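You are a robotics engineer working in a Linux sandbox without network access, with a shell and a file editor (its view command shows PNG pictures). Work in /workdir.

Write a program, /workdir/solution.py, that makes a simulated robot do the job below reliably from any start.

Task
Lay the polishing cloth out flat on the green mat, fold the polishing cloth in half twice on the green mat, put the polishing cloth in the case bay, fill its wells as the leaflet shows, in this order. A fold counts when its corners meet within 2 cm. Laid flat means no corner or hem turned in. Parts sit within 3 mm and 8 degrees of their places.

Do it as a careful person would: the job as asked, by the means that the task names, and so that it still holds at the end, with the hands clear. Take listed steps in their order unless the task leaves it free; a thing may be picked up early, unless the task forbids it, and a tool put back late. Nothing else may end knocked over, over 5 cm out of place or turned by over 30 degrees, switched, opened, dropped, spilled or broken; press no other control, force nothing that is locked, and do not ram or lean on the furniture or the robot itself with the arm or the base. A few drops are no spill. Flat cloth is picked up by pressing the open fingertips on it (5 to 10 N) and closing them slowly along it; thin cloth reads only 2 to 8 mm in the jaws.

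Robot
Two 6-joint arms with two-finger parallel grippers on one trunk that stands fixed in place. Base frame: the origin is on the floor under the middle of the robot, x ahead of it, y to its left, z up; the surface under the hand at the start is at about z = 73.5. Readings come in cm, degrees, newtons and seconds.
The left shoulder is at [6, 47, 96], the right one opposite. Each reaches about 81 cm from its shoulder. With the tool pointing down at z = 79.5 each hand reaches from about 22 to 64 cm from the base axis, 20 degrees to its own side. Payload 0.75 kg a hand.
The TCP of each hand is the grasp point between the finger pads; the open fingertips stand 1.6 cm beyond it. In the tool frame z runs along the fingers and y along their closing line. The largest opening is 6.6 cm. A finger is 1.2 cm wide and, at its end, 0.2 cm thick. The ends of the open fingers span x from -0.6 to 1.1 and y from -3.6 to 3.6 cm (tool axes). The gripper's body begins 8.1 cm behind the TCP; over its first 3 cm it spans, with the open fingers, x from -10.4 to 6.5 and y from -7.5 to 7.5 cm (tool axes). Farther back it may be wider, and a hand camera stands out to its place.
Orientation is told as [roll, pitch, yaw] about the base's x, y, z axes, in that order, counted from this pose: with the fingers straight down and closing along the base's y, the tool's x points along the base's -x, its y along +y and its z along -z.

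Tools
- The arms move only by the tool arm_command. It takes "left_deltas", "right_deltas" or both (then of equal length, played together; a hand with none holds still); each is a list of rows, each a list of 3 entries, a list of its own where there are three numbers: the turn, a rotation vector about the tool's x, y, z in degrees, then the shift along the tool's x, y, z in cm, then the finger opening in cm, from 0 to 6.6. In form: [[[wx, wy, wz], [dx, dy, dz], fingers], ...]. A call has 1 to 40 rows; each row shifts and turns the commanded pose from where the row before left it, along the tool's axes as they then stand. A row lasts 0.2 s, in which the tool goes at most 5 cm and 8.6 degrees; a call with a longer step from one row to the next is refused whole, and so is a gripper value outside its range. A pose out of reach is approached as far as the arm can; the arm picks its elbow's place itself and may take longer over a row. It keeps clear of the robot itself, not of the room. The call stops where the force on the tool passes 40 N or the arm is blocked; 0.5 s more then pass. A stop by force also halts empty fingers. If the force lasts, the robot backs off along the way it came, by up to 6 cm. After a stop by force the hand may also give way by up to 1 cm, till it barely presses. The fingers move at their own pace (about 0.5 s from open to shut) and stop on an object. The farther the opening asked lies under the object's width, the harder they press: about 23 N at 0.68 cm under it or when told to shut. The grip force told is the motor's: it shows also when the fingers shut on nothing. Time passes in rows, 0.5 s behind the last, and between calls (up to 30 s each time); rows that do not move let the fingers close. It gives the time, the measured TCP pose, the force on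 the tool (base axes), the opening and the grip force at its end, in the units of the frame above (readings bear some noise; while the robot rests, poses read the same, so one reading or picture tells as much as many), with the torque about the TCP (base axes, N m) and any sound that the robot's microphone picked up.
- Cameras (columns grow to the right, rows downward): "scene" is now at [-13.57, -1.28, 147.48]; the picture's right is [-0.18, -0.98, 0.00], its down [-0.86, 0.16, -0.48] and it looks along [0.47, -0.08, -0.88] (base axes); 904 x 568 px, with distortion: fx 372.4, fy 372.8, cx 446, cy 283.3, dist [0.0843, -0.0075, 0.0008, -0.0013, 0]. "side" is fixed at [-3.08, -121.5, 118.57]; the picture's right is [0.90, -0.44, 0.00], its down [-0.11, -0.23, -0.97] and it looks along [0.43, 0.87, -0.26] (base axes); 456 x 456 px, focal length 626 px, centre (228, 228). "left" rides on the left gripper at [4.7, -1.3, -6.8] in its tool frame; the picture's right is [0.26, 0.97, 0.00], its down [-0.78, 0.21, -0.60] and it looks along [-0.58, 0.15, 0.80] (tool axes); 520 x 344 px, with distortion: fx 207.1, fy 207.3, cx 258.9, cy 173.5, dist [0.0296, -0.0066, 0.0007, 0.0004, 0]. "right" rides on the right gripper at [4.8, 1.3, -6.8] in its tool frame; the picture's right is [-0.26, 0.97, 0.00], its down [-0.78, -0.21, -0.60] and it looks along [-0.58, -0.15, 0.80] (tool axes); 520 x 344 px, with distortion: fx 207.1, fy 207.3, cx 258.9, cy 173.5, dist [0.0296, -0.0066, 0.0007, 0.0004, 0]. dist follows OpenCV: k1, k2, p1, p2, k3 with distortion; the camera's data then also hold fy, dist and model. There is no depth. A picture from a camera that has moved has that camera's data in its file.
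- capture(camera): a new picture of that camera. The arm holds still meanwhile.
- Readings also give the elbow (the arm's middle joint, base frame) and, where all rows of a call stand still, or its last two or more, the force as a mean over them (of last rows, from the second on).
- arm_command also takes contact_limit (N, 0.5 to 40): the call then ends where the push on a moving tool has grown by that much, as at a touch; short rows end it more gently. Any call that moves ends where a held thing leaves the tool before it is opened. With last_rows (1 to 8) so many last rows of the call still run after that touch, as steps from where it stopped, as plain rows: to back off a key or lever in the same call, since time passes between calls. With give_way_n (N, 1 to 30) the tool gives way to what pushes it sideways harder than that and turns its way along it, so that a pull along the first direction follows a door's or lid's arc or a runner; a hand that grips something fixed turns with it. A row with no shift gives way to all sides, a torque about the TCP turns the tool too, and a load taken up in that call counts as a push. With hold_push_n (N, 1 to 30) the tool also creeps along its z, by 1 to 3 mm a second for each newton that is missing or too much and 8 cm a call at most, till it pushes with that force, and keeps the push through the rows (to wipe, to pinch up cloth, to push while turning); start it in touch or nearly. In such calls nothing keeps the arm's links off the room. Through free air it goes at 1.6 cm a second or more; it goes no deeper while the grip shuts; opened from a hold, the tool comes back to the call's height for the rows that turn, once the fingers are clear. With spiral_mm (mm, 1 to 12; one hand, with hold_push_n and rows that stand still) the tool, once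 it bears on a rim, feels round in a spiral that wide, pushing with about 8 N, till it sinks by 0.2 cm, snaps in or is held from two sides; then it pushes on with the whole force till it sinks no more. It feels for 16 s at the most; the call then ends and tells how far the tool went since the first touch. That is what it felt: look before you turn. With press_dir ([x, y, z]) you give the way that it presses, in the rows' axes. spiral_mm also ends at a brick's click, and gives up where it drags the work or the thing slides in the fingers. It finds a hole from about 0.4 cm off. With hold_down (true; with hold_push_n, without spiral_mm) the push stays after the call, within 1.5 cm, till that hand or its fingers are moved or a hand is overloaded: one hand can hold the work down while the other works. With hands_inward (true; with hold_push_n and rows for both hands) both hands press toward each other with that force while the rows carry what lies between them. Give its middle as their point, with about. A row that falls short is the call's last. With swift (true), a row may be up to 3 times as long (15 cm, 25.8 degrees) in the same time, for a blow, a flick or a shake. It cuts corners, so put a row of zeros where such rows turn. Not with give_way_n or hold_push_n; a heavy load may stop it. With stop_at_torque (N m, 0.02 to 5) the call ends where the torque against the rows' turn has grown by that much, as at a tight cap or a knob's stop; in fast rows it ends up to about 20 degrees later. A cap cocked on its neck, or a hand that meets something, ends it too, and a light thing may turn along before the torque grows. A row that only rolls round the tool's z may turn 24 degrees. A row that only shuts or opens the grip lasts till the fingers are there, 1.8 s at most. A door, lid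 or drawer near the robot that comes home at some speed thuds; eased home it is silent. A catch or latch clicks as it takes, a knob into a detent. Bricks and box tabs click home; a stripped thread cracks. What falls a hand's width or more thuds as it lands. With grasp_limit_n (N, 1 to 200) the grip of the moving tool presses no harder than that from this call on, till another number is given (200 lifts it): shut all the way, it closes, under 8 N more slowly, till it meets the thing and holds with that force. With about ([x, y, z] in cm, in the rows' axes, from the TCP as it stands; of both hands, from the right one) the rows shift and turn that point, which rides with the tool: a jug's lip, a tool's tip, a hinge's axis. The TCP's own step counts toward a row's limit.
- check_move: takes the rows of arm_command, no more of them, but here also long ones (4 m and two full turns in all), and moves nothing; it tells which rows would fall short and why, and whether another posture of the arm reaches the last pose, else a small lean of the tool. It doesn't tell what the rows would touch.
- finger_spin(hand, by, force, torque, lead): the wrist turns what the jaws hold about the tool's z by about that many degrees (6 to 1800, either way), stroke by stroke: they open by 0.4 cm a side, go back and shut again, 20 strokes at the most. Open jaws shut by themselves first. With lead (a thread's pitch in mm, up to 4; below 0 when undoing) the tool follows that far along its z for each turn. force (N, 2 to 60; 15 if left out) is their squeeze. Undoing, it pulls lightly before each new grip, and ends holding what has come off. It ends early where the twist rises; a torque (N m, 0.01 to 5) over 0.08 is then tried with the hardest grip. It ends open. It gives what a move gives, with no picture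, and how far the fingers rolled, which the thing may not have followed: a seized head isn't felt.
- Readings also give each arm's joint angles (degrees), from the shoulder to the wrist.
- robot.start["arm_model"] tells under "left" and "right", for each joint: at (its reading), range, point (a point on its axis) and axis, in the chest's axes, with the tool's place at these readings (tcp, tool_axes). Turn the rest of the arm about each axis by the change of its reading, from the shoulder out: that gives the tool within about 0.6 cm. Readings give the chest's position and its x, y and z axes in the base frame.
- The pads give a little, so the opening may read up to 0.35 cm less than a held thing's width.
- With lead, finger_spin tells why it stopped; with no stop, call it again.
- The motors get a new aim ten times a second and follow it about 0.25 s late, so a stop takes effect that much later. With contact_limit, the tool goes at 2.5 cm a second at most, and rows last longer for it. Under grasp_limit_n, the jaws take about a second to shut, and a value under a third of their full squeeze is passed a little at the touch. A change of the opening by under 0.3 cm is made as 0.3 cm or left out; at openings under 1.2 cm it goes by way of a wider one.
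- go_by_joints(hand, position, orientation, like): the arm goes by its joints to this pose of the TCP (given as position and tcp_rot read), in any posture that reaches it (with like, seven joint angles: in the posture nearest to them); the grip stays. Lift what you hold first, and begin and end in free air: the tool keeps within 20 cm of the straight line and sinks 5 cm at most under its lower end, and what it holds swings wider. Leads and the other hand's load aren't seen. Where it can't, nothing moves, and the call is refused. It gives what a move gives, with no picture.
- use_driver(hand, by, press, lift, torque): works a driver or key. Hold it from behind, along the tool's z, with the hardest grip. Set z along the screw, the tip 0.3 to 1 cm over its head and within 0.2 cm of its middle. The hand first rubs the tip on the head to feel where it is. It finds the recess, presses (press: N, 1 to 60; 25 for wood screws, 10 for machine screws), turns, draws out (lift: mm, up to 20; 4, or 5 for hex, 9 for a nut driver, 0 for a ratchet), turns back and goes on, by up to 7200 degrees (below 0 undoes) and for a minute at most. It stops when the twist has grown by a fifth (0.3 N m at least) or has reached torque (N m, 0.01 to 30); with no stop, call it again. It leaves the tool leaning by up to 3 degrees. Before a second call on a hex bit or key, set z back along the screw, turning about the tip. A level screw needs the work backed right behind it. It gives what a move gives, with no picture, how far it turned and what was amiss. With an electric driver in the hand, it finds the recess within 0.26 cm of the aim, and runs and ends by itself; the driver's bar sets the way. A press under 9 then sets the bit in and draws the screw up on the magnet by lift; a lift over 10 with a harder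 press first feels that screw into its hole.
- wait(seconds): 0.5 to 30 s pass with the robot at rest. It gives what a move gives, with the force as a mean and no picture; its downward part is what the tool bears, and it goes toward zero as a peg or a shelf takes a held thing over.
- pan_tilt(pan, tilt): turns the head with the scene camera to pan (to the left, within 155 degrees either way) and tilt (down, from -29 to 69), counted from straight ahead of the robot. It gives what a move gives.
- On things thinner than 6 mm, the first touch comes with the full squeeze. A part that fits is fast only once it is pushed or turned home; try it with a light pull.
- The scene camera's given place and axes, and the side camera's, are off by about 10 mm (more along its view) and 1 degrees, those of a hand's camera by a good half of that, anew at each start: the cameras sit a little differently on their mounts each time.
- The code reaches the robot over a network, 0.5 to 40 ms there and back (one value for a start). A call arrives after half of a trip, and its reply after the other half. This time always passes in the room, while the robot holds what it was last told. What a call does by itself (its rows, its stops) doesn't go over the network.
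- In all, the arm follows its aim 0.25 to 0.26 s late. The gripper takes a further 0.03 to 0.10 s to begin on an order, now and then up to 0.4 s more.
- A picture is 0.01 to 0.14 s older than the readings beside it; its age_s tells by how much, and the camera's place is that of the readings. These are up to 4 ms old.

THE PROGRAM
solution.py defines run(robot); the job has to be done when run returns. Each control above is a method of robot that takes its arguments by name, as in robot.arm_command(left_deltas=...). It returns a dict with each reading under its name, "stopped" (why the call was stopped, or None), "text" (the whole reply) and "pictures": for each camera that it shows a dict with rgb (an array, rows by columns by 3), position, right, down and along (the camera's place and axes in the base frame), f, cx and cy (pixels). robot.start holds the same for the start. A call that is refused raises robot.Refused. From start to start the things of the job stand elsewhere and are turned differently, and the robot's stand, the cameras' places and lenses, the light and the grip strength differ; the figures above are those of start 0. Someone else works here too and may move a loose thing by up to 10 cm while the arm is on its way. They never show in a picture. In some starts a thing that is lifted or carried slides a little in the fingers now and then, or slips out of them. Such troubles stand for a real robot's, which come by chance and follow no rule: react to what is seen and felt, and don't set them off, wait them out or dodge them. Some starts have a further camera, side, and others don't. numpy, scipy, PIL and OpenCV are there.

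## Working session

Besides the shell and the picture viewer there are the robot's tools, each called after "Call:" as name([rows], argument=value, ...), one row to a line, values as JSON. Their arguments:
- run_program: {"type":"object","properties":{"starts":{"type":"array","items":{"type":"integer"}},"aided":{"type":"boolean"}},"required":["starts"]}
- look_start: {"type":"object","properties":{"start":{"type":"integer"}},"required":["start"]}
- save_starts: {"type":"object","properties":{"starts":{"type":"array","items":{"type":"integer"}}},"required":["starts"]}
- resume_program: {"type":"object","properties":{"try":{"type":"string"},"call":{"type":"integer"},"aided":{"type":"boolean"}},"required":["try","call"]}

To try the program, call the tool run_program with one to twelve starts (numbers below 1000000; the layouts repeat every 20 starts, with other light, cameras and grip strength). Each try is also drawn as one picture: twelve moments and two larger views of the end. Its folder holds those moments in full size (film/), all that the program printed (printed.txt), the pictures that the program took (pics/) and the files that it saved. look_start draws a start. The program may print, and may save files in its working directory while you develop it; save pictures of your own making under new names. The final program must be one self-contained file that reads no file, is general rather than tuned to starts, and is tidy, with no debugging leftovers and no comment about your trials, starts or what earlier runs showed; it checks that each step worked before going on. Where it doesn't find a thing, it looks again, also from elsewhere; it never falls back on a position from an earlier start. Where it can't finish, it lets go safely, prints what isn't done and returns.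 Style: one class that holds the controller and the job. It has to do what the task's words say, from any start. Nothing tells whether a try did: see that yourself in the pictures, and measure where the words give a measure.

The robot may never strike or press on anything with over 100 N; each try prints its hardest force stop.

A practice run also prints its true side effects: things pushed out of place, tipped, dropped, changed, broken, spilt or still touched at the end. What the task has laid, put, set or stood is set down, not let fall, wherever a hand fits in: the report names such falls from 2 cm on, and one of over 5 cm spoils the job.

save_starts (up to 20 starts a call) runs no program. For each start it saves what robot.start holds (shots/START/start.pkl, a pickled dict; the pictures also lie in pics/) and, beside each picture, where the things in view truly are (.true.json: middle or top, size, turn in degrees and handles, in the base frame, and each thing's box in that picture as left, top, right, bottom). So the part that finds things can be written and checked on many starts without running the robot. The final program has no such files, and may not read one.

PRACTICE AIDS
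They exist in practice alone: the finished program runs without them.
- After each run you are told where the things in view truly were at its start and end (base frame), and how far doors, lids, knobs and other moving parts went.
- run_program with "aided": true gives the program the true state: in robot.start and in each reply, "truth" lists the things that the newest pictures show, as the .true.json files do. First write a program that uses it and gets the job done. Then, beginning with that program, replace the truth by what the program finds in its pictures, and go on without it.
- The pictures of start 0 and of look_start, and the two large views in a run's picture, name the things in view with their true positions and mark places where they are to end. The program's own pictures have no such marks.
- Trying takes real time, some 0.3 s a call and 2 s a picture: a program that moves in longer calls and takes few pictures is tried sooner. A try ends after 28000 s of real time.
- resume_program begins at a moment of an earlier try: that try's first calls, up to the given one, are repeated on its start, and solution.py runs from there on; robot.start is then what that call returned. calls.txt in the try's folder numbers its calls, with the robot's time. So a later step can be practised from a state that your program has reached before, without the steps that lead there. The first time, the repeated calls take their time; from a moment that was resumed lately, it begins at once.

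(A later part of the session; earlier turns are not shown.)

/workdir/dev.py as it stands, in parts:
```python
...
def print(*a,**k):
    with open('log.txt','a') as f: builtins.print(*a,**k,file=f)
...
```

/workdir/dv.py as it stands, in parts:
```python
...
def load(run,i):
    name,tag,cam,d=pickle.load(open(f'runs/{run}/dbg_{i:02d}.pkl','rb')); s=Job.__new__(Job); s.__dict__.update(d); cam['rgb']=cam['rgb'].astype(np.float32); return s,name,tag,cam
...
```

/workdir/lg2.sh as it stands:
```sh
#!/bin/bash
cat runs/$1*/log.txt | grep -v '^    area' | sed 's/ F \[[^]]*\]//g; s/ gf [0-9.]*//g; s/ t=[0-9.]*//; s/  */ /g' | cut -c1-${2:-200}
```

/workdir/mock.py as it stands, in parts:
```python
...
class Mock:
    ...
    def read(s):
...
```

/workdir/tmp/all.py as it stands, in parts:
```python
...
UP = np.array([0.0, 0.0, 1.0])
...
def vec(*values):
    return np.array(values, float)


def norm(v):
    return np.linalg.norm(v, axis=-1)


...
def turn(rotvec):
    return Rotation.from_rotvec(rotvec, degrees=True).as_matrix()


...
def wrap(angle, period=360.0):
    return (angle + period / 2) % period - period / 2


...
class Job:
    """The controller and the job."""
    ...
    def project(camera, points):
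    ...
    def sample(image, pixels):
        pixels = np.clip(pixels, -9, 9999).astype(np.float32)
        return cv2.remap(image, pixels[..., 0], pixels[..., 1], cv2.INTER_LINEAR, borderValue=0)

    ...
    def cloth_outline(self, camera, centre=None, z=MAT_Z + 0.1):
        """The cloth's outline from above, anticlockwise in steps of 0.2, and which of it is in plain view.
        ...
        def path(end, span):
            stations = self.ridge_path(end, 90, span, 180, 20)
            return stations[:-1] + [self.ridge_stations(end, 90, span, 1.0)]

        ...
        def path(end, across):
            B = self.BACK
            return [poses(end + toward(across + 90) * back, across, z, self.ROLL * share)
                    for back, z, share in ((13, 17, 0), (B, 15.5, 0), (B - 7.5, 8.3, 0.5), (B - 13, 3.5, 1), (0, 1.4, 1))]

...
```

```bash
cd /workdir && cat vw2.py hp.py; cat mock.py | head -60
```

```text
# python3 vw2.py cols size RUN[:from-to] ... : wide top views with the action that follows
import sys,glob,cv2,numpy as np,re
cols,S=int(sys.argv[1]),int(sys.argv[2]); ims=[]
for r in sys.argv[3:]:
    r,*k=r.split(':')
    for d in sorted(glob.glob(f'runs/{r}*')):
        acts={}; n=None
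        for l in open(d+'/log.txt'):
            m=re.search(r'SNAP (\d+)',l)
            if m: n=int(m.group(1))
            elif l.startswith('R ') and n is not None and n not in acts: acts[n]=l.split()[1].split('@')[0]
        tops=sorted(glob.glob(d+'/top_*.png'))
        if k: a,b=k[0].split('-'); tops=tops[int(a):int(b)+1]
        for f in tops:
            i=int(f[-6:-4]); im=cv2.resize(cv2.imread(f)[20:400,70:545],(S*5//4,S),interpolation=cv2.INTER_AREA); cv2.putText(im,d.split('start')[1]+' %d>%s'%(i,acts.get(i,'')),(3,12),0,.42,(0,255,255)); ims.append(im)
ims+=[ims[0]*0]*(-len(ims)%cols); cv2.imwrite('tmp/m.png',np.vstack([np.hstack(ims[i:i+cols]) for i in range(0,len(ims),cols)]))
# python3 hp.py cols RUN:snap:hand[:k] ... : crop (round the fingertips) of the k-th hand picture after that snap
import sys,glob,cv2,numpy as np,re,json
cols=int(sys.argv[1]); ims=[]
for a in sys.argv[2:]:
    r,sn,h,*k=a.split(':'); d=glob.glob(f'runs/{r}*')[0]
    call=[int(re.match(r'\[(\d+)',l).group(1)) for l in open(d+'/log.txt') if 'SNAP %s '%sn in l][0]
    clock=[float(re.search(r't=([\d.]+)',l).group(1)) for l in open(d+'/log.txt') if 'SNAP %s '%sn in l][0]
    fs=sorted(glob.glob(d+'/pics/*.png'),key=lambda f:int(f.split('/')[-1].split('_')[0]))
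    caps=[l for l in open(d+'/calls.txt') if 'capture' in l]
    n=sum(int(l.split()[0].strip(':'))<=call for l in caps)
    fs=[f for f in fs if not f.split('/')[-1].startswith('000')][n:]
    f=[f for f in fs if f.endswith({'l':'left','r':'right'}[h]+'.png')][int(k[0]) if k else 0]
    im=cv2.imread(f)[::-1,::-1][150:344,140:380]; im=(255*(im/255)**0.75).astype(np.uint8)
    im=cv2.resize(im,None,fx=1.5,fy=1.5,interpolation=cv2.INTER_CUBIC); cv2.putText(im,a[-12:],(3,14),0,.5,(0,255,255)); ims.append(im)
ims+=[ims[0]*0]*(-len(ims)%cols); cv2.imwrite('tmp/m.png',np.vstack([np.hstack(ims[i:i+cols]) for i in range(0,len(ims),cols)]))
"""Smoke-test robot: ideal arms, pictures made from saved scene snapshots. usage: Mock(run, state, [snap indices]); job = mock_job(...)"""
import pickle,os,numpy as np,cv2
import dev
from dev import *
from builtins import print
class Refused(Exception): pass
class Mock:
    Refused=Refused
    def __init__(s,run,snaps,job):
        s.snaps=[pickle.load(open(f'/workdir/runs/{run}/snap_{k:02d}.pkl','rb')) for k in snaps]; s.i=0; s.job=job
        s.start=pickle.load(open('/workdir/shots/0/start.pkl','rb')); s.cmd={h:job.read_tcp(h) for h in HANDS}; s.op={h:OPEN for h in HANDS}; s.t=0; s.n=0
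        s.hand={h:job.camera_of(s.start['pictures'][h]) for h in HANDS}; s.held={h:0.2 for h in HANDS}
    def read(s):
        s.n+=1; r={'clock':round(s.t,1),'stopped':None,'text':'','pictures':{}}
        if s.n>4000: raise RuntimeError('endless')
        for h in HANDS:
            p,R=s.cmd[h]; tip=s.job.true_pose(h,p+R@TIP,R)[0]; d=max(0,MAT_Z+0.1-tip[2]); p=p+UP*d
            o=HANDS[h=='left']; gap=s.cmd[h][0]-s.cmd[o][0]
            if s.op[h]==0==s.op[o] and norm(gap)>28: p=p-unit(gap)*(norm(gap)-28)/2
            r[h+'_position']=p.tolist(); r[h+'_tcp_rot']=rpy(R).tolist(); r[h+'_ft_force']=[0,0,round(12*d,1)]; r[h+'_opening']=max(s.op[h],s.held[h]); r[h+'_grip_force']=0; r[h+'_joint angles']=[0]*7
        return r
    def arm_command(s,**k):
        for h in HANDS:
            rows=k.get(h+'_deltas',[]); assert len(rows)<=40
            for w,d,o in rows:
                assert norm(np.array(d))<=5.001 and norm(np.array(w))<=8.6 and 0<=o<=6.6,(w,d,o)
                p,R=s.cmd[h]; s.cmd[h]=(p+R@d,R@turn(w))
                if s.op[h]==0 and o>0 and (h=='right' or s.op['right']>0): s.i=min(s.i+1,len(s.snaps)-1)
                s.op[h]=o
        s.t+=1; return s.read()
    def check_move(s,**k): return dict(s.read(),text='all rows reach')
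    def pan_tilt(s,**k): return s.read()
    def wait(s,**k): return s.read()
    def capture(s,camera):
        tag,cam,mat,_,c,t=s.snaps[s.i]; J=s.job
        if camera=='scene': k=dict(cam); k=dict(k,at=k['at']-J.head_error[:3],axes=turn(-J.head_error[3:])@k['axes']); rgb=cam['rgb']
        elif camera=='side': raise Refused()
        else:
            r=s.read(); p=np.array(r[camera+'_position']); R=s.cmd[camera][1]; tip=p+R@TIP; k=dict(s.hand[camera],name=camera)
            true=J.mounted(k,J.true_pose(camera,tip,R)); y,x=np.mgrid[:344,:520]
            P=J.on_plane(true,np.c_[x.ravel(),y.ravel()],73.8); rgb=J.sample(cam['rgb'].astype(np.float32),J.project(cam,P).reshape(344,520,2))
            o,A=J.told_mount[camera]; k=dict(k,at=tip+R@o,axes=R@A)
        L=k['lens']; r=s.read(); r['truth']=[t,{'name':'green mat','top':J.mat.tolist()}] if t else []
        if t and c is not None: r['truth'][0]=dict(t,own_corners=c.tolist())
        r['pictures']={camera:dict(rgb=rgb/J.gains[camera],position=k['at'],right=k['axes'][:,0],down=k['axes'][:,1],along=k['axes'][:,2],f=L[0,0],fy=L[1,1],cx=L[0,2],cy=L[1,2],dist=k['dist'])}
        return r
def mock_job(run,snaps):
    class R: start=pickle.load(open('/workdir/shots/0/start.pkl','rb')); Refused=Refused
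    fresh=Dev(R); s=Dev.restore(R,run,snaps[0]); s.__dict__=dict(fresh.__dict__,**s.__dict__); s.let_go_at=[]; s.k=0
    s.robot=Spy(Mock(run,snaps,s)); s.setup=lambda:None; s.calibrate_head=lambda:True; s.calibrate_arm=lambda h:True
    os.makedirs('/workdir/tmp/mock',exist_ok=True); os.chdir('/workdir/tmp/mock'); os.system('rm -f /workdir/tmp/mock/*'); return s
if __name__=='__main__':
    import sys
    run,snaps=sys.argv[1],[int(k) for k in sys.argv[2].split(',')]
    s=mock_job(run,snaps); ns={}; exec(open('/workdir/solution.py').read(),ns); ns['Dev']=lambda robot:s; ns['run'](None)
    log=open('log.txt').read(); print(s.robot.n,'calls;',len(log.splitlines()),'lines'); print(log[log.index('Traceback'):][-900:] if 'Traceback' in log else 'no traceback')
```

```bash
cd /workdir && for f in runs/093_start40[02468] runs/093_start43[08] runs/096_start46[47] runs/096_start48[28] runs/096_start496 runs/102_start514; do echo "== $f"; awk '/case seen/{on=1} on&&/down off|\] pinch|SPREAD/{print} /SPREAD/{if(on)exit}' $f/log.txt | sed 's/ gf [0-9.]*//g; s/ t=[0-9.]*//; s/  */ /g; s/array//' | cut -c1-150; done
```

```text
== runs/093_start400
[199] down off [([ 0.11, -0.09, 0.27])] | r at [-6. -0.1 0.6] lag [-0.7 -0.2 -1.6] yaw 17 lean 30 F [-8.0, -13.9, 15.1] op 2.53
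[202] pinch | r at [-6.4 -0.3 1.7] lag [0.3 0.3 1.2] yaw 18 lean 27 F [-4.3, -7.1, -2.3] op 0.32
R bay True [5.2 6.6] z [0.3 0.1 0.1 0.7] top 2.5 SPREAD 4.54
== runs/093_start402
[181] down off [([0.31, 0.46, 0.44])] | r at [-2.6 -3.9 0.8] lag [-0.6 -0.2 -1.2] yaw 15 lean 31 F [-7.8, -15.4, 12.5] op 2.55
[184] pinch | r at [-3. -4.5 1.3] lag [0.1 0.1 1.6] yaw 15 lean 29 F [9.1, 18.8, -6.5] op 0.37
R bay True [5.2 6.4] z [0.5 0.3 0.1 1. ] top 2.6 SPREAD 1.70
== runs/093_start404
[456] down off [([0.37, 0.45, 0.25])] | r at [-8.1 0.2 0.4] lag [-0.4 -0.3 -2. ] yaw 3 lean 9 F [-6.2, -8.7, 14.7] op 2.52
[459] pinch | r at [-8.7 -0.6 1.6] lag [0.3 0.3 1.1] yaw 3 lean 7 F [8.8, 13.7, -4.9] op 0.45
R bay True [5.7 6.7] z [0.8 0.1 0.1 1.5] top 2.1 SPREAD 1.49
== runs/093_start406
[218] down off [([0.38, 0.3 , 0.31])] | r at [-2.7 0.1 0.6] lag [-0.4 -0.9 -2.2] yaw 10 lean 29 F [-6.9, -11.6, 13.9] op 2.56
[221] pinch | r at [-3.2 -0.4 1.7] lag [0.1 0.1 1.2] yaw 10 lean 27 F [9.1, 16.6, -6.1] op 0.34
R bay True [4.1 6.7] z [0.2 0.1 0.1 0.6] top 2.0 SPREAD 2.79
== runs/093_start408
[194] down off [([0.23, 0.17, 0.16])] | r at [-8.1 1. 0.3] lag [-0.5 -0.1 -1.8] yaw -2 lean 4 F [-7.9, -12.7, 15.1] op 2.52
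[197] pinch | r at [-8.5 0.3 1.7] lag [0.2 0.5 1.1] yaw -3 lean 4 F [12.4, 18.9, -4.9] op 0.41
R bay True [6.8 4.9] z [0.2 0.3 0.1 0.6] top 2.7 SPREAD 1.79
== runs/093_start430
[329] down off [([-0.01, -0.05, 0.19])] | r at [-0.8 -1.9 0.6] lag [-0.1 -1.2 -2.4] yaw 27 lean 40 F [-6.9, -12.2, 15.2] op 2.56
[332] pinch | r at [-1.2 -2. 1.5] lag [0.5 0.2 1.5] yaw 27 lean 37 F [-1.5, -1.6, -5.3] op 0.34
R bay True [4.2 6.5] z [1.1 0.3 0.1 1.2] top 2.2 SPREAD 1.27
== runs/093_start438
[408] down off [([0.13, 0.01, 0.18])] | r at [-7.8 -2.2 0.3] lag [-0.1 -0.9 -2.6] yaw -4 lean 6 F [-11.8, -14.5, 14.5] op 2.52
[411] pinch | r at [-8.2 -2.1 2.3] lag [ 0.3 -0.1 0.5] yaw -4 lean 5 F [6.3, 7.9, -5.7] op 0.37
R bay True [6. 6.4] z [0.3 0.3 0.1 0.5] top 1.8 SPREAD 1.41
== runs/096_start464
[221] down off [([0.19, 0.27, 0.16])] | r at [-8.5 1.6 0.4] lag [-0.3 -0.7 -1.6] yaw 2 lean 15 F [-9.8, -12.6, 14.6] op 2.52
[224] pinch | r at [-8.8 0.9 1.5] lag [0.1 0.4 1.3] yaw 2 lean 13 F [-5.8, -7.9, -2.5] op 0.41
R bay True True [6.8 6.2] z [0.2 0.7 0.1 0.6] SPREAD 3.86
== runs/096_start467
[309] down off [([-0.08, 0.21, 0.35])] | r at [-6.1 -6.4 0.4] lag [ 0.1 -0. -0.8] yaw -3 lean 0 F [-12.4, -10.4, 12.8] op 2.54
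[312] pinch | r at [-6.3 -6.8 1.5] lag [0.3 0.2 1.2] yaw -3 lean 1 F [11.2, 11.1, -3.9] op 0.0
[323] down off [([0.08, 0.12, 0.27])] | r at [-5.9 -6.6 0.4] lag [-0.4 -0. -1.4] yaw -4 lean 1 F [-8.8, -8.1, 15.8] op 2.94
[326] pinch | r at [-6.3 -7.2 1.4] lag [0.3 0.5 1.3] yaw -4 lean 2 F [6.4, 5.8, -6.4] op 0.36
R bay True True [6.6 6.7] z [0.6 0.1 0.3 0.8] SPREAD 6.00
== runs/096_start482
[298] down off [([0.34, 0.41, 0.31])] | r at [-0.7 -4.2 0.7] lag [ 0.2 -0.7 -1.9] yaw 21 lean 32 F [-9.3, -15.4, 12.8] op 2.56
[301] pinch | r at [-1.5 -5. 1.6] lag [0.4 0.4 1.3] yaw 21 lean 29 F [10.0, 17.9, -5.6] op 0.17
R bay True False [8.6 4.7] z [2.2 0.1 0.2 2.1] SPREAD 5.28
== runs/096_start488
[379] down off [([0.27, 0.27, 0.2 ])] | r at [-8.3 1.2 0.3] lag [-0.3 -0.3 -1.4] yaw -1 lean 2 F [-5.7, -9.3, 14.8] op 2.48
[382] pinch | r at [-8.5 0.5 1.2] lag [-0.1 0.4 1.5] yaw -2 lean 2 F [5.0, 9.2, -4.2] op 0.22
R bay True True [4. 6.7] z [0.6 0.6 0.6 0.1] SPREAD 4.78
== runs/096_start496
[352] down off [([0.3 , 0.34, 0.18])] | r at [-9.4 -2.2 0.4] lag [-0.5 -0.4 -1.8] yaw 3 lean 18 F [-10.7, -16.9, 13.0] op 2.51
[355] pinch | r at [-9.7 -2.8 1.9] lag [-0. 0.2 1. ] yaw 3 lean 18 F [12.2, 20.2, -6.0] op 0.35
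R bay True True [5. 6.8] z [0.9 0.1 0.1 0.6] SPREAD 5.63
== runs/102_start514
[227] down off [([0.06, 0.26, 0.38])] | r at [-5.4 -6.5 0.7] lag [-0.1 -0.6 -1.7] yaw 19 lean 33 F [-7.4, -15.1, 13.0] op 2.54
[230] pinch | r at [-6. -6.8 1.5] lag [0.5 0.1 1.4] yaw 19 lean 31 F [5.6, 16.0, -6.1] op 0.32
R bay True [3.6 7.8] z [0.5 0.3 0.1 0.5] SPREAD 1.36
```

```bash
cd /workdir && python3 vw2.py 5 300 102_start503:7-16 102_start512:13-22 && grep -h SNAP runs/102_start503/log.txt | sed 's/ t=[0-9.]*//; s/ open.*//' | tail -10
```

```text
[202] SNAP 6 see [[-2.8, 10.8, 1.3], [-3.1, 10.3, 0.2], [-2.4, 10.4, 0.3], [-2.5, 10.7, 1.2]] top 76.2
[222] SNAP 7 see [[-15.3, -11.9, 0.2], [-3.9, 7.5, 0.2], [2.0, 20.0, -0.1], [-0.5, 8.4, 0.1]] top 76.9
[260] SNAP 8 see [[-25.9, -9.4, -2.4], [-12.2, 10.4, 0.1], [-12.3, 16.8, 0.6], [-0.2, 2.0, 0.5]] top 76.7
[309] SNAP 9 see [[-19.3, -9.5, 0.5], [-13.9, 19.5, -0.1], [8.2, 9.2, 2.3], [10.1, -11.0, 1.4]] top 76.4
[343] SNAP 10 see [[-22.5, -15.1, 0.5], [-22.1, 14.0, -0.1], [5.4, 8.8, 0.1], [6.1, -14.8, 1.3]] top 76.5
[389] SNAP 11 see [[-19.0, -11.4, 0.3], [-14.6, 17.9, 0.1], [13.6, 11.9, 0.4], [10.1, -12.8, 0.8]] top 76.0
[425] SNAP 12 see [[-22.5, -14.8, 0.1], [-21.7, 14.6, -0.1], [5.2, 12.6, 0.1], [6.4, -15.6, 0.6]] top 75.6
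[445] SNAP 13 see [[-17.4, -16.7, 0.3], [-20.0, 13.0, -0.1], [6.3, 12.3, 0.1], [12.1, -13.5, 0.3]] top 75.8
[468] SNAP 14 see [[-16.9, -15.7, 0.4], [-15.8, 13.7, 0.1], [10.2, 12.6, 0.5], [12.8, -15.8, 0.2]] top 75.7
[489] SNAP 15 see [[-15.1, -15.4, 0.2], [-12.7, 14.3, 0.1], [13.3, 12.2, 0.6], [14.6, -14.5, 0.2]] top 75.8
```

View /workdir/tmp/m.png

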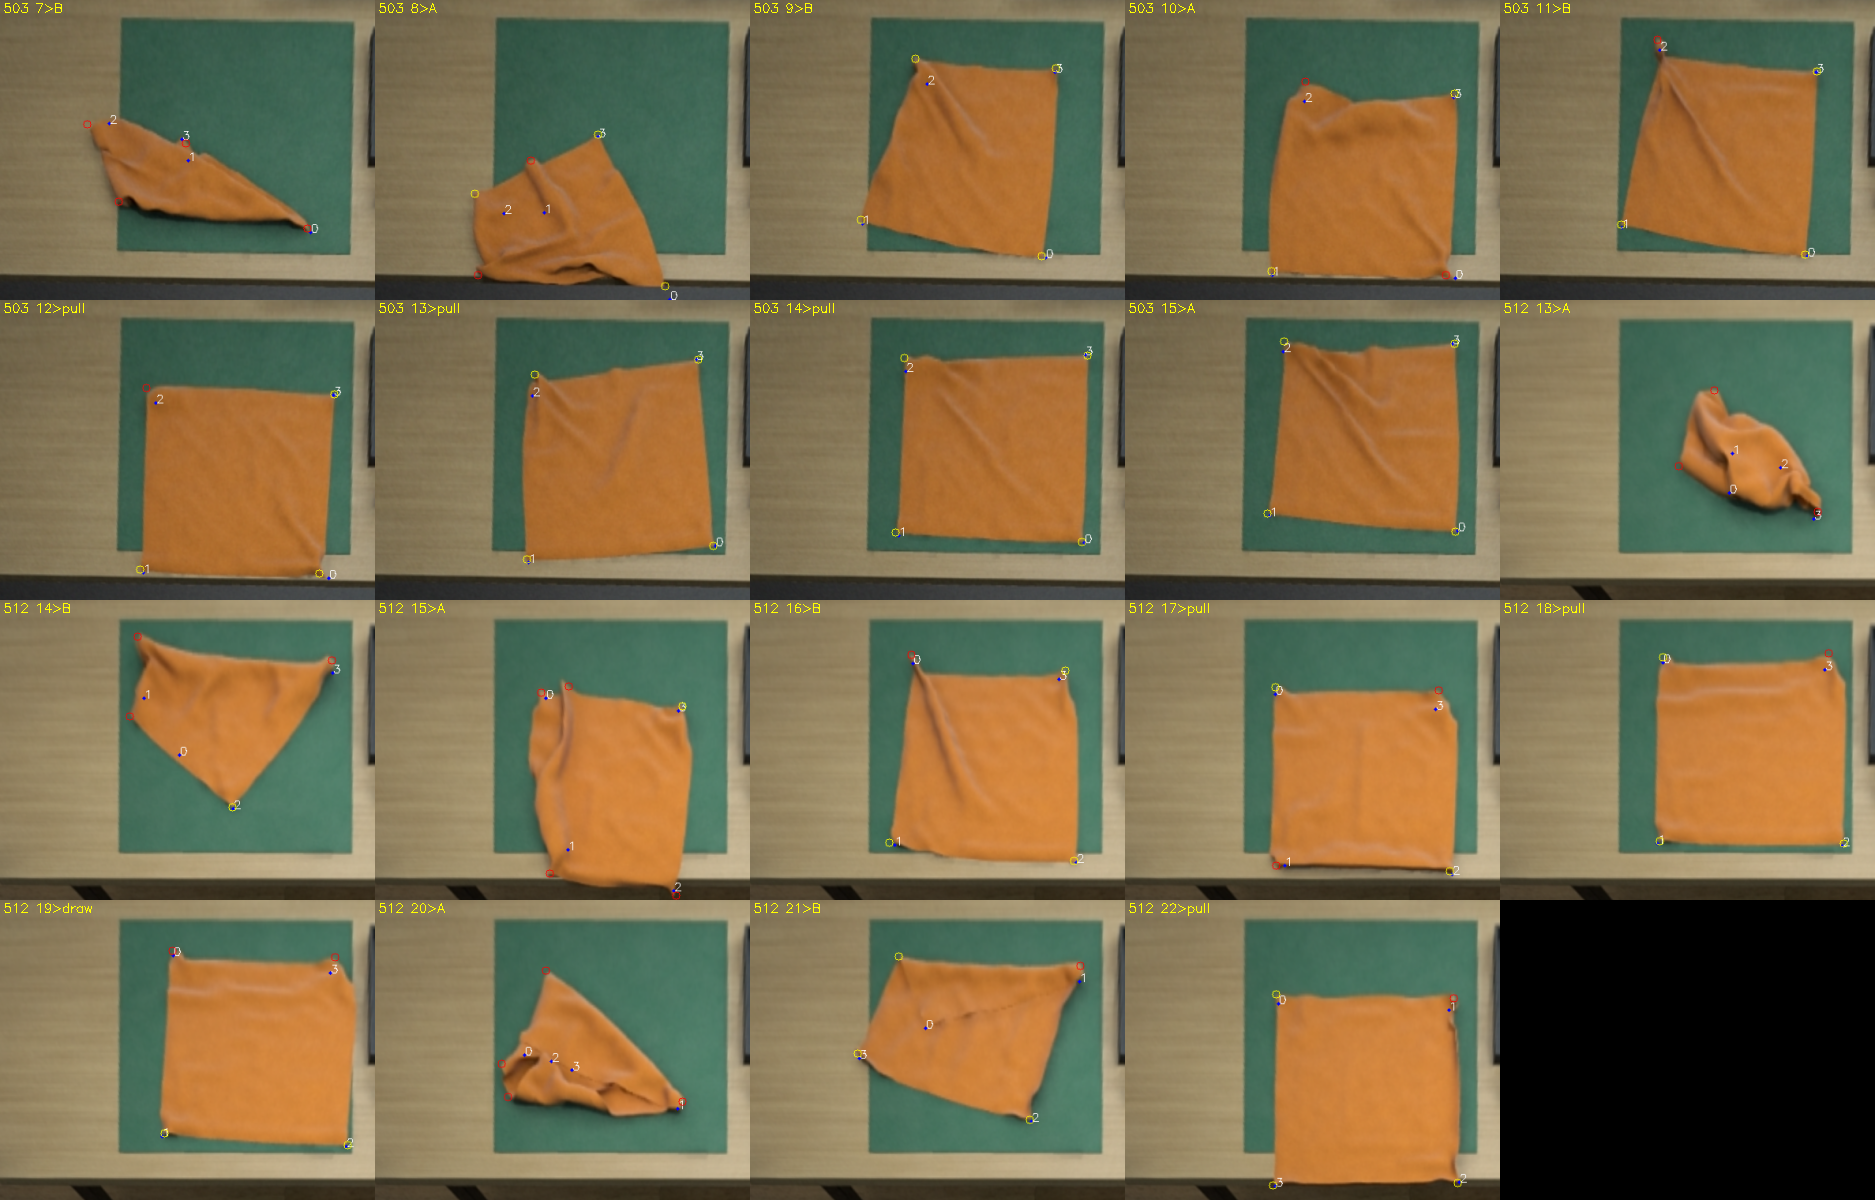

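```bash
cd /workdir && cat > tmp/t6.py <<'E'
import sys,glob,re,pickle,cv2,numpy as np
sys.path.insert(0,'/workdir')
from dev import *
from builtins import print
ims=[]
for d in sys.argv[1:]:
    snaps=[pickle.load(open(f,'rb')) for f in sorted(glob.glob(f'runs/{d}/snap_*.pkl'))]
    i=next((i for i,s in enumerate(snaps) if s[4] is not None and (s[4].mean(0)-s[2])[1]<-20),None)
    if i is None: continue
    j=Job.__new__(Job); out=[]
    for s in (snaps[i-1],snaps[i]):
        tag,cam,mat,ax,c,t=s; cam=dict(cam,rgb=cam['rgb'].astype(np.float32),name='scene'); j.mat,j.mat_axes=mat,ax
        m=c.mean(0)+vec(-7,-7,0); o=j.cloth_outline(cam,m,74.3)
        if o is None: out.append('none'); a=0
        else:
            b=cv2.minAreaRect(o[0][:,:2].astype(np.float32)); a=wrap(b[2],90); a=a+90*(a<-40)
            e=(c-c[1:3].mean(0))@turn(UP*a); out.append('a%.0f %.1fx%.1f yaw%.0f al %s out %s S%.2f'%(cv2.contourArea(o[0][:,:2].astype(np.float32)),*b[1],a,e[:,0].round(1),e[:,1].round(1),norm(c[:,None]-c[None]).max()))
        X=np.stack(np.meshgrid(np.arange(13,-13,-.1)+m[0],np.arange(13,-13,-.1)+m[1],[74.2],indexing='ij'),-1)[:,:,0]
        im=np.clip(j.sample(cam['rgb'],j.project(cam,X)),0,255).astype(np.uint8)[...,::-1].copy()
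        for k,p in enumerate(c): q=(int((m[1]+13-p[1])*10),int((m[0]+13-p[0])*10)); cv2.circle(im,q,1,(255,0,0),-1); cv2.putText(im,str(k),q,0,.35,(255,255,255))
        cv2.putText(im,d[-3:],(3,12),0,.45,(0,255,255)); ims.append(im)
    print(d,*out,sep='\n    ')
cols=6; ims+=[ims[0]*0]*(-len(ims)%cols); cv2.imwrite('tmp/m.png',np.vstack([np.hstack(ims[i:i+cols]) for i in range(0,len(ims),cols)]))
E
python3 tmp/t6.py 093_start402 093_start404 093_start406 093_start408 093_start430 093_start438 096_start464 102_start500 102_start514 | sed 's/  */ /g'
```

```text
093_start402
 a227 15.4x15.3 yaw15 al [ 0. 0. 0. -1.2] out [0.8 0. 0. 1.3] S2.01
 a226 16.3x15.8 yaw11 al [-0.1 -0.1 0.1 -1. ] out [ 0.8 -0.1 0.1 1.1] S1.70
093_start404
 a232 16.1x15.4 yaw3 al [ 0.5 -0.2 0.2 -0.1] out [ 0.4 0.3 -0.3 0.9] S1.98
 a232 15.9x15.9 yaw5 al [ 0.2 -0.2 0.2 -0.2] out [ 0.3 0.2 -0.2 0.2] S1.49
093_start406
 a224 15.9x15.7 yaw16 al [ 0.7 0. -0. -0.2] out [ 0.8 -0.1 0.1 0.8] S1.10
 a222 14.9x16.2 yaw6 al [ 1.9 0.9 -0.9 1. ] out [ 0.4 0. -0. -0.4] S2.79
093_start408
 a231 16.4x15.5 yaw1 al [ 0.6 -0.3 0.3 0.1] out [ 1.9 0.3 -0.3 2.6] S2.93
 a243 16.4x16.7 yaw-1 al [ 0.5 -0.3 0.3 0.1] out [ 1.5 -0.1 0.1 1.6] S1.79
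093_start430
 a220 15.6x15.3 yaw27 al [-0.1 0. -0. -0.4] out [ 0.8 0.2 -0.2 0.9] S1.39
 a214 16.0x15.6 yaw9 al [-0.4 0. 0. -0.4] out [0.4 0. 0. 0.5] S1.27
093_start438
 a228 15.3x16.6 yaw-3 al [-0.4 0.3 -0.3 -1.1] out [ 0.5 0.1 -0.1 0.8] S1.57
 a237 16.0x15.9 yaw3 al [-0.5 0.3 -0.3 -1.1] out [ 0.3 0.1 -0.1 0.2] S1.41
096_start464
 a237 17.5x15.4 yaw3 al [ 3. -0.2 0.2 2.1] out [-2.3 0.1 -0.1 -2. ] S4.07
 a265 16.7x17.3 yaw3 al [ 2.2 -0.2 0.2 1.7] out [-3.1 -0.1 0.1 -3.1] S3.86
102_start500
 a226 15.5x15.3 yaw2 al [ 0.3 -0.2 0.2 0.3] out [ 0.7 0. -0. -0. ] S0.88
 a219 16.7x15.9 yaw13 al [ 0.3 -0.2 0.2 1.4] out [ 0.1 -0.2 0.2 -1.9] S2.39
102_start514
 a221 15.5x15.1 yaw20 al [-0.3 -0.3 0.3 -0.8] out [ 0.6 0. -0. 0.9] S1.54
 a205 15.6x15.7 yaw17 al [-0.4 -0.3 0.3 -0.7] out [ 0.7 -0.1 0.1 0.9] S1.36
```

View /workdir/tmp/m.png

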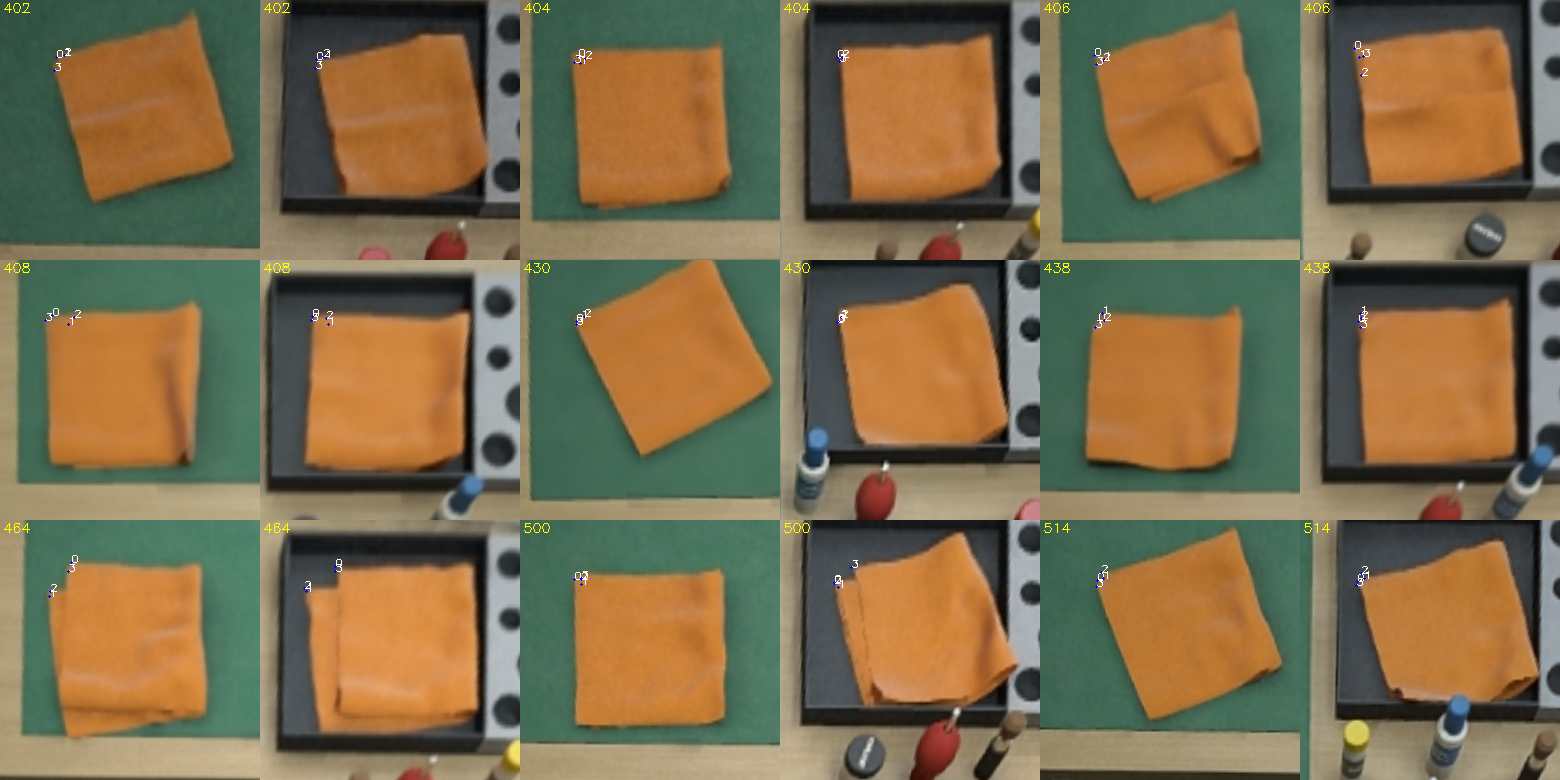

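```bash
cd /workdir && python3 tmp/t5.py 093 095 096 102; grep -h -B3 -A3 'STOP.*force' runs/102*/log.txt | grep -E 'STOP|down off' | sed 's/ gf [0-9.]*//g; s/ t=[0-9.]*//; s/  */ /g; s/array//g' | cut -c1-260 | head -24
```

```text
corner 849 fail 123 force stops 89
   | lag | -9..-1.8: 28/128 | -1.8..-1.5: 18/131 | -1.5..-1.2: 30/205 | -1.2..-1.0: 14/162 | -1.0..-0.8: 5/107 | -0.8..9: 28/116
   | F | -9..11: 43/68 | 11..12.5: 12/81 | 12.5..14: 27/190 | 14..16: 16/255 | 16..18: 17/185 | 18..99: 8/70
   | lean | -1..5: 72/625 | 5..15: 19/92 | 15..25: 10/39 | 25..99: 22/93
side 76 fail 8 force stops 0
   | lag | -9..-1.8: 0/9 | -1.8..-1.5: 0/10 | -1.5..-1.2: 4/34 | -1.2..-1.0: 2/13 | -1.0..-0.8: 1/8 | -0.8..9: 1/2
   | F | -9..11: 0/3 | 11..12.5: 2/9 | 12.5..14: 3/19 | 14..16: 3/26 | 16..18: 0/15 | 18..99: 0/4
   | lean | -1..5: 7/58 | 5..15: 0/12 | 15..25: 1/4 | 25..99: 0/2
strip 72 fail 17 force stops 0
   | lag | -9..-1.8: 2/14 | -1.8..-1.5: 0/11 | -1.5..-1.2: 1/15 | -1.2..-1.0: 0/12 | -1.0..-0.8: 0/6 | -0.8..9: 14/14
   | F | -9..11: 17/24 | 11..12.5: 0/9 | 12.5..14: 0/18 | 14..16: 0/11 | 16..18: 0/8 | 18..99: 0/2
   | lean | -1..5: 3/27 | 5..15: 1/4 | 15..25: 8/9 | 25..99: 5/32
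[213] down off [([ 0.14, -0.03, 0.28])] | l at [12.4 15. 0.3] lag [-0.2 0.9 -1.2] yaw 45 lean 10 F [-15.9, 4.0, 13.1] op 4.64
 [214] STOP stopped in row 2 (left hand): the force on the tool passed its limit at 40 N (the readings are from after the stop); the commanded pose is now the measured one
[363] down off [([ 0.33, -0.27, -0.01]), ([0.15, 0.01, 0.19])] | l at [ 1. 10.3 -0. ] lag [-0.4 0.1 -1.5] yaw -7 lean 1 F [-5.4, 2.3, 15.8] op 4.62 | r at [-12.1 -9.7 0.2] lag [-0.3 0.4 -0.8] yaw 84 lean 15 F [-8.9, -14.7, 15.8] op 4.64
 [364] STOP stopped in row 2 (right hand): the force on the tool passed its limit at 40 N (the readings are from after the stop); the commanded pose is now the measured one
[273] down off [([0.1 , 0.16, 0.04]), ([-0.14, 0.34, 0.1 ])] | l at [-10.3 20.9 -0.2] lag [-0.2 0.7 -0.9] yaw 54 lean 0 F [-1.0, 1.8, 12.8] op 4.63 | r at [-1.1 2.4 0.1] lag [-0.3 0.1 -1. ] yaw 15 lean 37 F [-11.6, -18.3, 14.8] op 4.68
 [274] STOP stopped in row 2 (left hand): the force on the tool passed its limit at 40 N (the readings are from after the stop); the commanded pose is now the measured one
[292] down off [([ 0.08, -0.12, 0.29])] | l at [-10. 19.6 0.1] lag [-0.3 0.3 -0.8] yaw 52 lean 0 F [-2.4, 3.5, 17.8] op 5.09
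[356] down off [([0.03, 0.12, 0.01]), ([-0.04, 0.28, -0.04])] | l at [6. 9.3 0. ] lag [ 0.1 0.3 -1. ] yaw 21 lean 1 F [-14.5, 9.4, 13.9] op 4.61 | r at [ 5.5 -14.1 -0. ] lag [-0.1 -0.5 -1.8] yaw -31 lean 14 F [-9.8, -8.2, 14.8] op 4.69
 [357] STOP stopped in row 2 (right hand): the force on the tool passed its limit at 40 N (the readings are from after the stop); the commanded pose is now the measured one
[374] down off [([-0.05, 0.08, 0.17])] | l at [3.8 9.7 0.2] lag [-0.2 -0.1 -1.5] yaw 21 lean 1 F [-9.0, 7.1, 16.3] op 5.21
[444] down off [([ 0.08, -0.24, -0.01]), ([-0.03, -0.01, -0.02])] | l at [-13.6 13.4 -0. ] lag [-0.3 0.5 -1.4] yaw -46 lean 1 F [-5.8, 5.4, 13.1] op 4.59 | r at [-13.2 -14.3 -0. ] lag [-0.3 -0.3 -1.4] yaw 48 lean 0 F [-7.1, -5.5, 19.7] op 4.55
 [445] STOP stopped in row 2 (right hand): the force on the tool passed its limit at 40 N (the readings are from after the stop); the commanded pose is now the measured one
[230] down off [([ 0.23, -0.26, 0.75])] | l at [ 1.8 -7.9 0.7] lag [-0.4 0.6 -2.7] yaw -3 lean 28 F [-0.1, -5.2, 18.3] op 4.67
 [231] STOP stopped in row 2 (left hand): the force on the tool passed its limit at 40 N (the readings are from after the stop); the commanded pose is now the measured one
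[296] down off [([-0.05, -0.06, 0.21]), ([-0.01, 0.44, 0.66])] | l at [-21.4 15.3 0. ] lag [-0.1 0.7 -1. ] yaw -36 lean 0 F [-1.5, 2.6, 12.9] op 4.6 | r at [-1.1 -3.8 0.7] lag [-0. -1. -2.] yaw -6 lean 34 F [-1.4, 6.5, 17.3] op 4.67
 [297] STOP stopped in row 2 (right hand): the force on the tool passed its limit at 40 N (the readings are from after the stop); the commanded pose is now the measured one
 [319] STOP stopped in row 1 (right hand): the force on the tool passed its limit at 40 N (the readings are from after the stop); the commanded pose is now the measured one
[320] down off [([0.15, 0.18, 0.59])] | r at [-2.1 -3.8 0.6] lag [-0.1 -0.2 -0.5] yaw -4 lean 26 F [-2.2, -4.1, 2.3] op 5.17
[333] down off [([-0.24, 0.08, 0.17]), ([0.1 , 0.24, 0.14])] | l at [ 2.9 15.4 0.2] lag [ 0.1 0.3 -0.9] yaw -79 lean 1 F [-15.1, 6.0, 12.9] op 4.47 | r at [-9.8 0.4 0.1] lag [-0.2 -0.7 -1.5] yaw 24 lean 36 F [-13.5, -22.3, 17.1] op 4.65
 [334] STOP stopped in row 2 (right hand): the force on the tool passed its limit at 40 N (the readings are from after the stop); the commanded pose is now the measured one
 [616] STOP stopped in row 2 (right hand): the force on the tool passed its limit at 40 N (the readings are from after the stop); the commanded pose is now the measured one
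[325] down off [([ 0.09, -0.12, 0.1 ]), ([-0.03, -0.21, 0.44])] | l at [ 5.6 16.2 0.1] lag [-0.2 0.6 -1.1] yaw 50 lean 1 F [-4.5, 2.0, 13.7] op 4.64 | r at [ 6.8 -10.7 0.4] lag [-0.5 -0.6 -2.2] yaw 38 lean 40 F [-11.9, -13.8, 17.4] op 4.56
 [326] STOP stopped in row 2 (left hand): the force on the tool passed its limit at 40 N (the readings are from after the stop); the commanded pose is now the measured one
[434] down off [([-0.04, -0.04, 0.15]), ([0.05, 0.12, 0.02])] | l at [-11.1 12.8 0.2] lag [-0.5 -0.1 -1.2] yaw -42 lean 0 F [-4.9, 4.4, 18.5] op 4.6 | r at [ -8.3 -14.5 0. ] lag [-0.3 0.1 -1.6] yaw 48 lean 0 F [-16.9, -18.5, 18.7] op 4.6
```

```bash
cd /workdir && python3 vw2.py 6 250 102_start505:0-11 102_start517:0-11 102_start509:0-11
```

```text
(no output)
```

View /workdir/tmp/m.png

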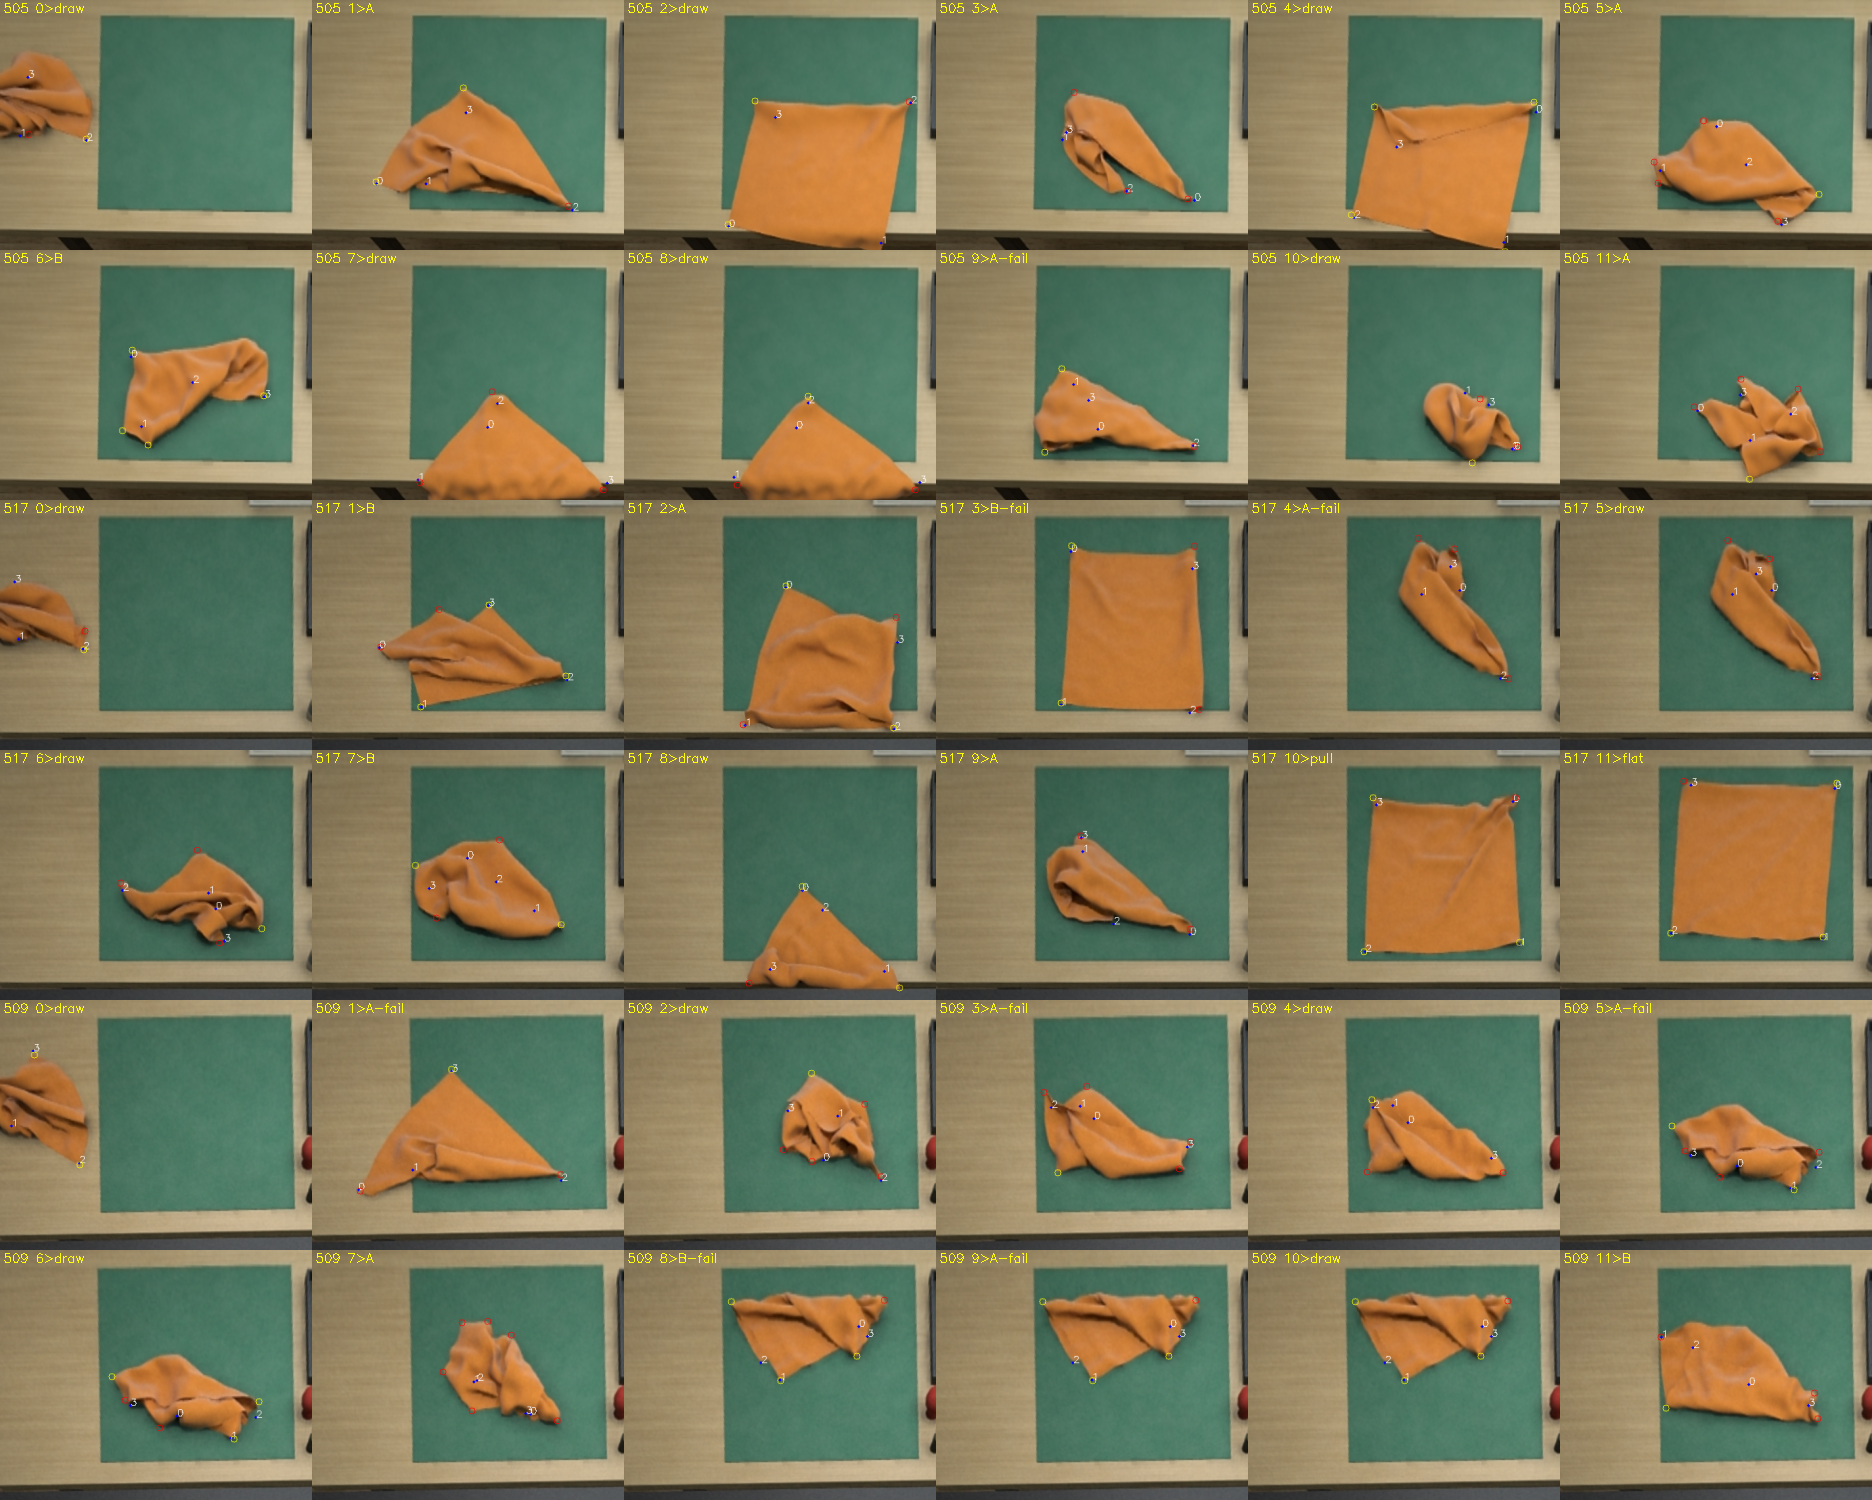

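```bash
cd /workdir && for f in runs/102*/log.txt; do python3 - $f <<'E'
import sys,re
L=open(sys.argv[1]).read().splitlines()
for i,l in enumerate(L):
    if re.match(r'R [AB]-fail',l):
        j=max(k for k in range(i) if '] hem (' in L[k]); print(sys.argv[1][14:17],l,re.search(r'hem \(.*?\)',L[j]).group(0))
        for m in L[j+1:i]:
            if 'pinch' in m or 'hang' in m or 'STOP' in m or 'TEXT' in m: print('     ',re.sub(r' +',' ',re.sub(r' (F|lag) \[[^]]*\]| gf [\d.]+| t=[\d.]+','',m))[:135])
E
done
```

```text
505 R A-fail@440 hem (np.float64(4.0)
      [298] pinch | l at [-3.7 11.8 1.6] yaw 11 lean 1 op 0.0 | r at [-16.6 -11. 1.2] yaw 66 lean 11 op 0.29
       [310] STOP stopped in row 2 (left hand): the held thing left the tool; the commanded pose is now the measured one
      [313] pinch | l at [-5.2 11.8 1.8] yaw 12 lean 1 op 0.04
      [327] pinch | l at [-7.2 12.4 1.7] yaw 54 lean 2 op 0.32
       [339] STOP stopped in row 1 (left hand): the held thing left the tool; the commanded pose is now the measured one
      [339] hang 32.2 way -1 | l at [-14. 13.9 33. ] yaw 85 lean 25 op 0.0 | r at [-14.1 -18.6 32.3] yaw 135 lean 29 op 0.25
505 R A-fail@596 hem (np.float64(4.3)
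509 R A-fail@73 hem (np.float64(1.1)
      [53] pinch | l at [ 6.2 10.8 1.2] yaw -2 lean 1 op 0.08 | r at [-11.6 -9.7 1.5] yaw 71 lean 1 op 0.19
      [56] hang 25.8 way -1 | l at [-14.1 15.6 32.7] yaw 45 lean 25 op 0.04 | r at [-14.1 -10.5 32.4] yaw 135 lean 24 op 0.19
509 R A-fail@164 hem (np.float64(6.0)
      [103] pinch | l at [ 0.1 15.8 1.9] yaw 20 lean 1 op 0.0 | r at [-10.7 -8.5 1.3] yaw 44 lean 2 op 0.34
      [118] pinch | l at [ 0.1 14. 1.6] yaw 42 lean 2 op 0.0
509 R A-fail@220 hem (np.float64(5.0)
509 R B-fail@309 hem (np.float64(3.7)
509 R A-fail@318 hem (np.float64(4.4)
510 R A-fail@568 hem (np.float64(5.2)
510 R A-fail@645 hem (np.float64(5.1)
      [493] pinch | l at [7.1 4.1 1. ] yaw -29 lean 2 op 0.15 | r at [-11. -11.4 1.7] yaw 43 lean 1 op 0.21
       [508] STOP stopped in row 1 (left hand): the held thing left the tool; the commanded pose is now the measured one
      [508] hang 34.3 way -1 | l at [-14. 17.4 32.9] yaw 45 lean 26 op 0.0 | r at [-14.2 -17.2 32.7] yaw 135 lean 25 op 0.2
512 R A-fail@305 hem (np.float64(4.1)
      [229] pinch | l at [-0.6 9.2 1.3] yaw -4 lean 2 op 0.22 | r at [-12.8 -8.6 1.5] yaw 13 lean 6 op 0.16
       [243] STOP stopped in row 1 (left hand): the held thing left the tool; the commanded pose is now the measured one
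      [243] hang 31.4 way -1 | l at [-14.1 15. 32.9] yaw 45 lean 25 op 0.0 | r at [-13.9 -16.6 32.5] yaw 135 lean 24 op 0.13
515 R A-fail@619 hem (np.float64(3.1)
517 R B-fail@163 hem (np.float64(4.5)
      [117] pinch | l at [-16.7 12.6 2. ] yaw -51 lean 0 op 0.07 | r at [-18.2 -12.8 1.8] yaw 37 lean 1 op 0.2
      [125] hang 26.1 way 1 | l at [ 2.2 13. 32.2] yaw -47 lean 25 op 0.07 | r at [ 1.9 -13.4 32.3] yaw 46 lean 31 op 0.2
517 R A-fail@198 hem (np.float64(6.1)
      [151] pinch | l at [10.8 -1.8 1. ] yaw -31 lean 25 op 0.0 | r at [-11.7 -11.8 1.8] yaw 41 lean 1 op 0.24
```

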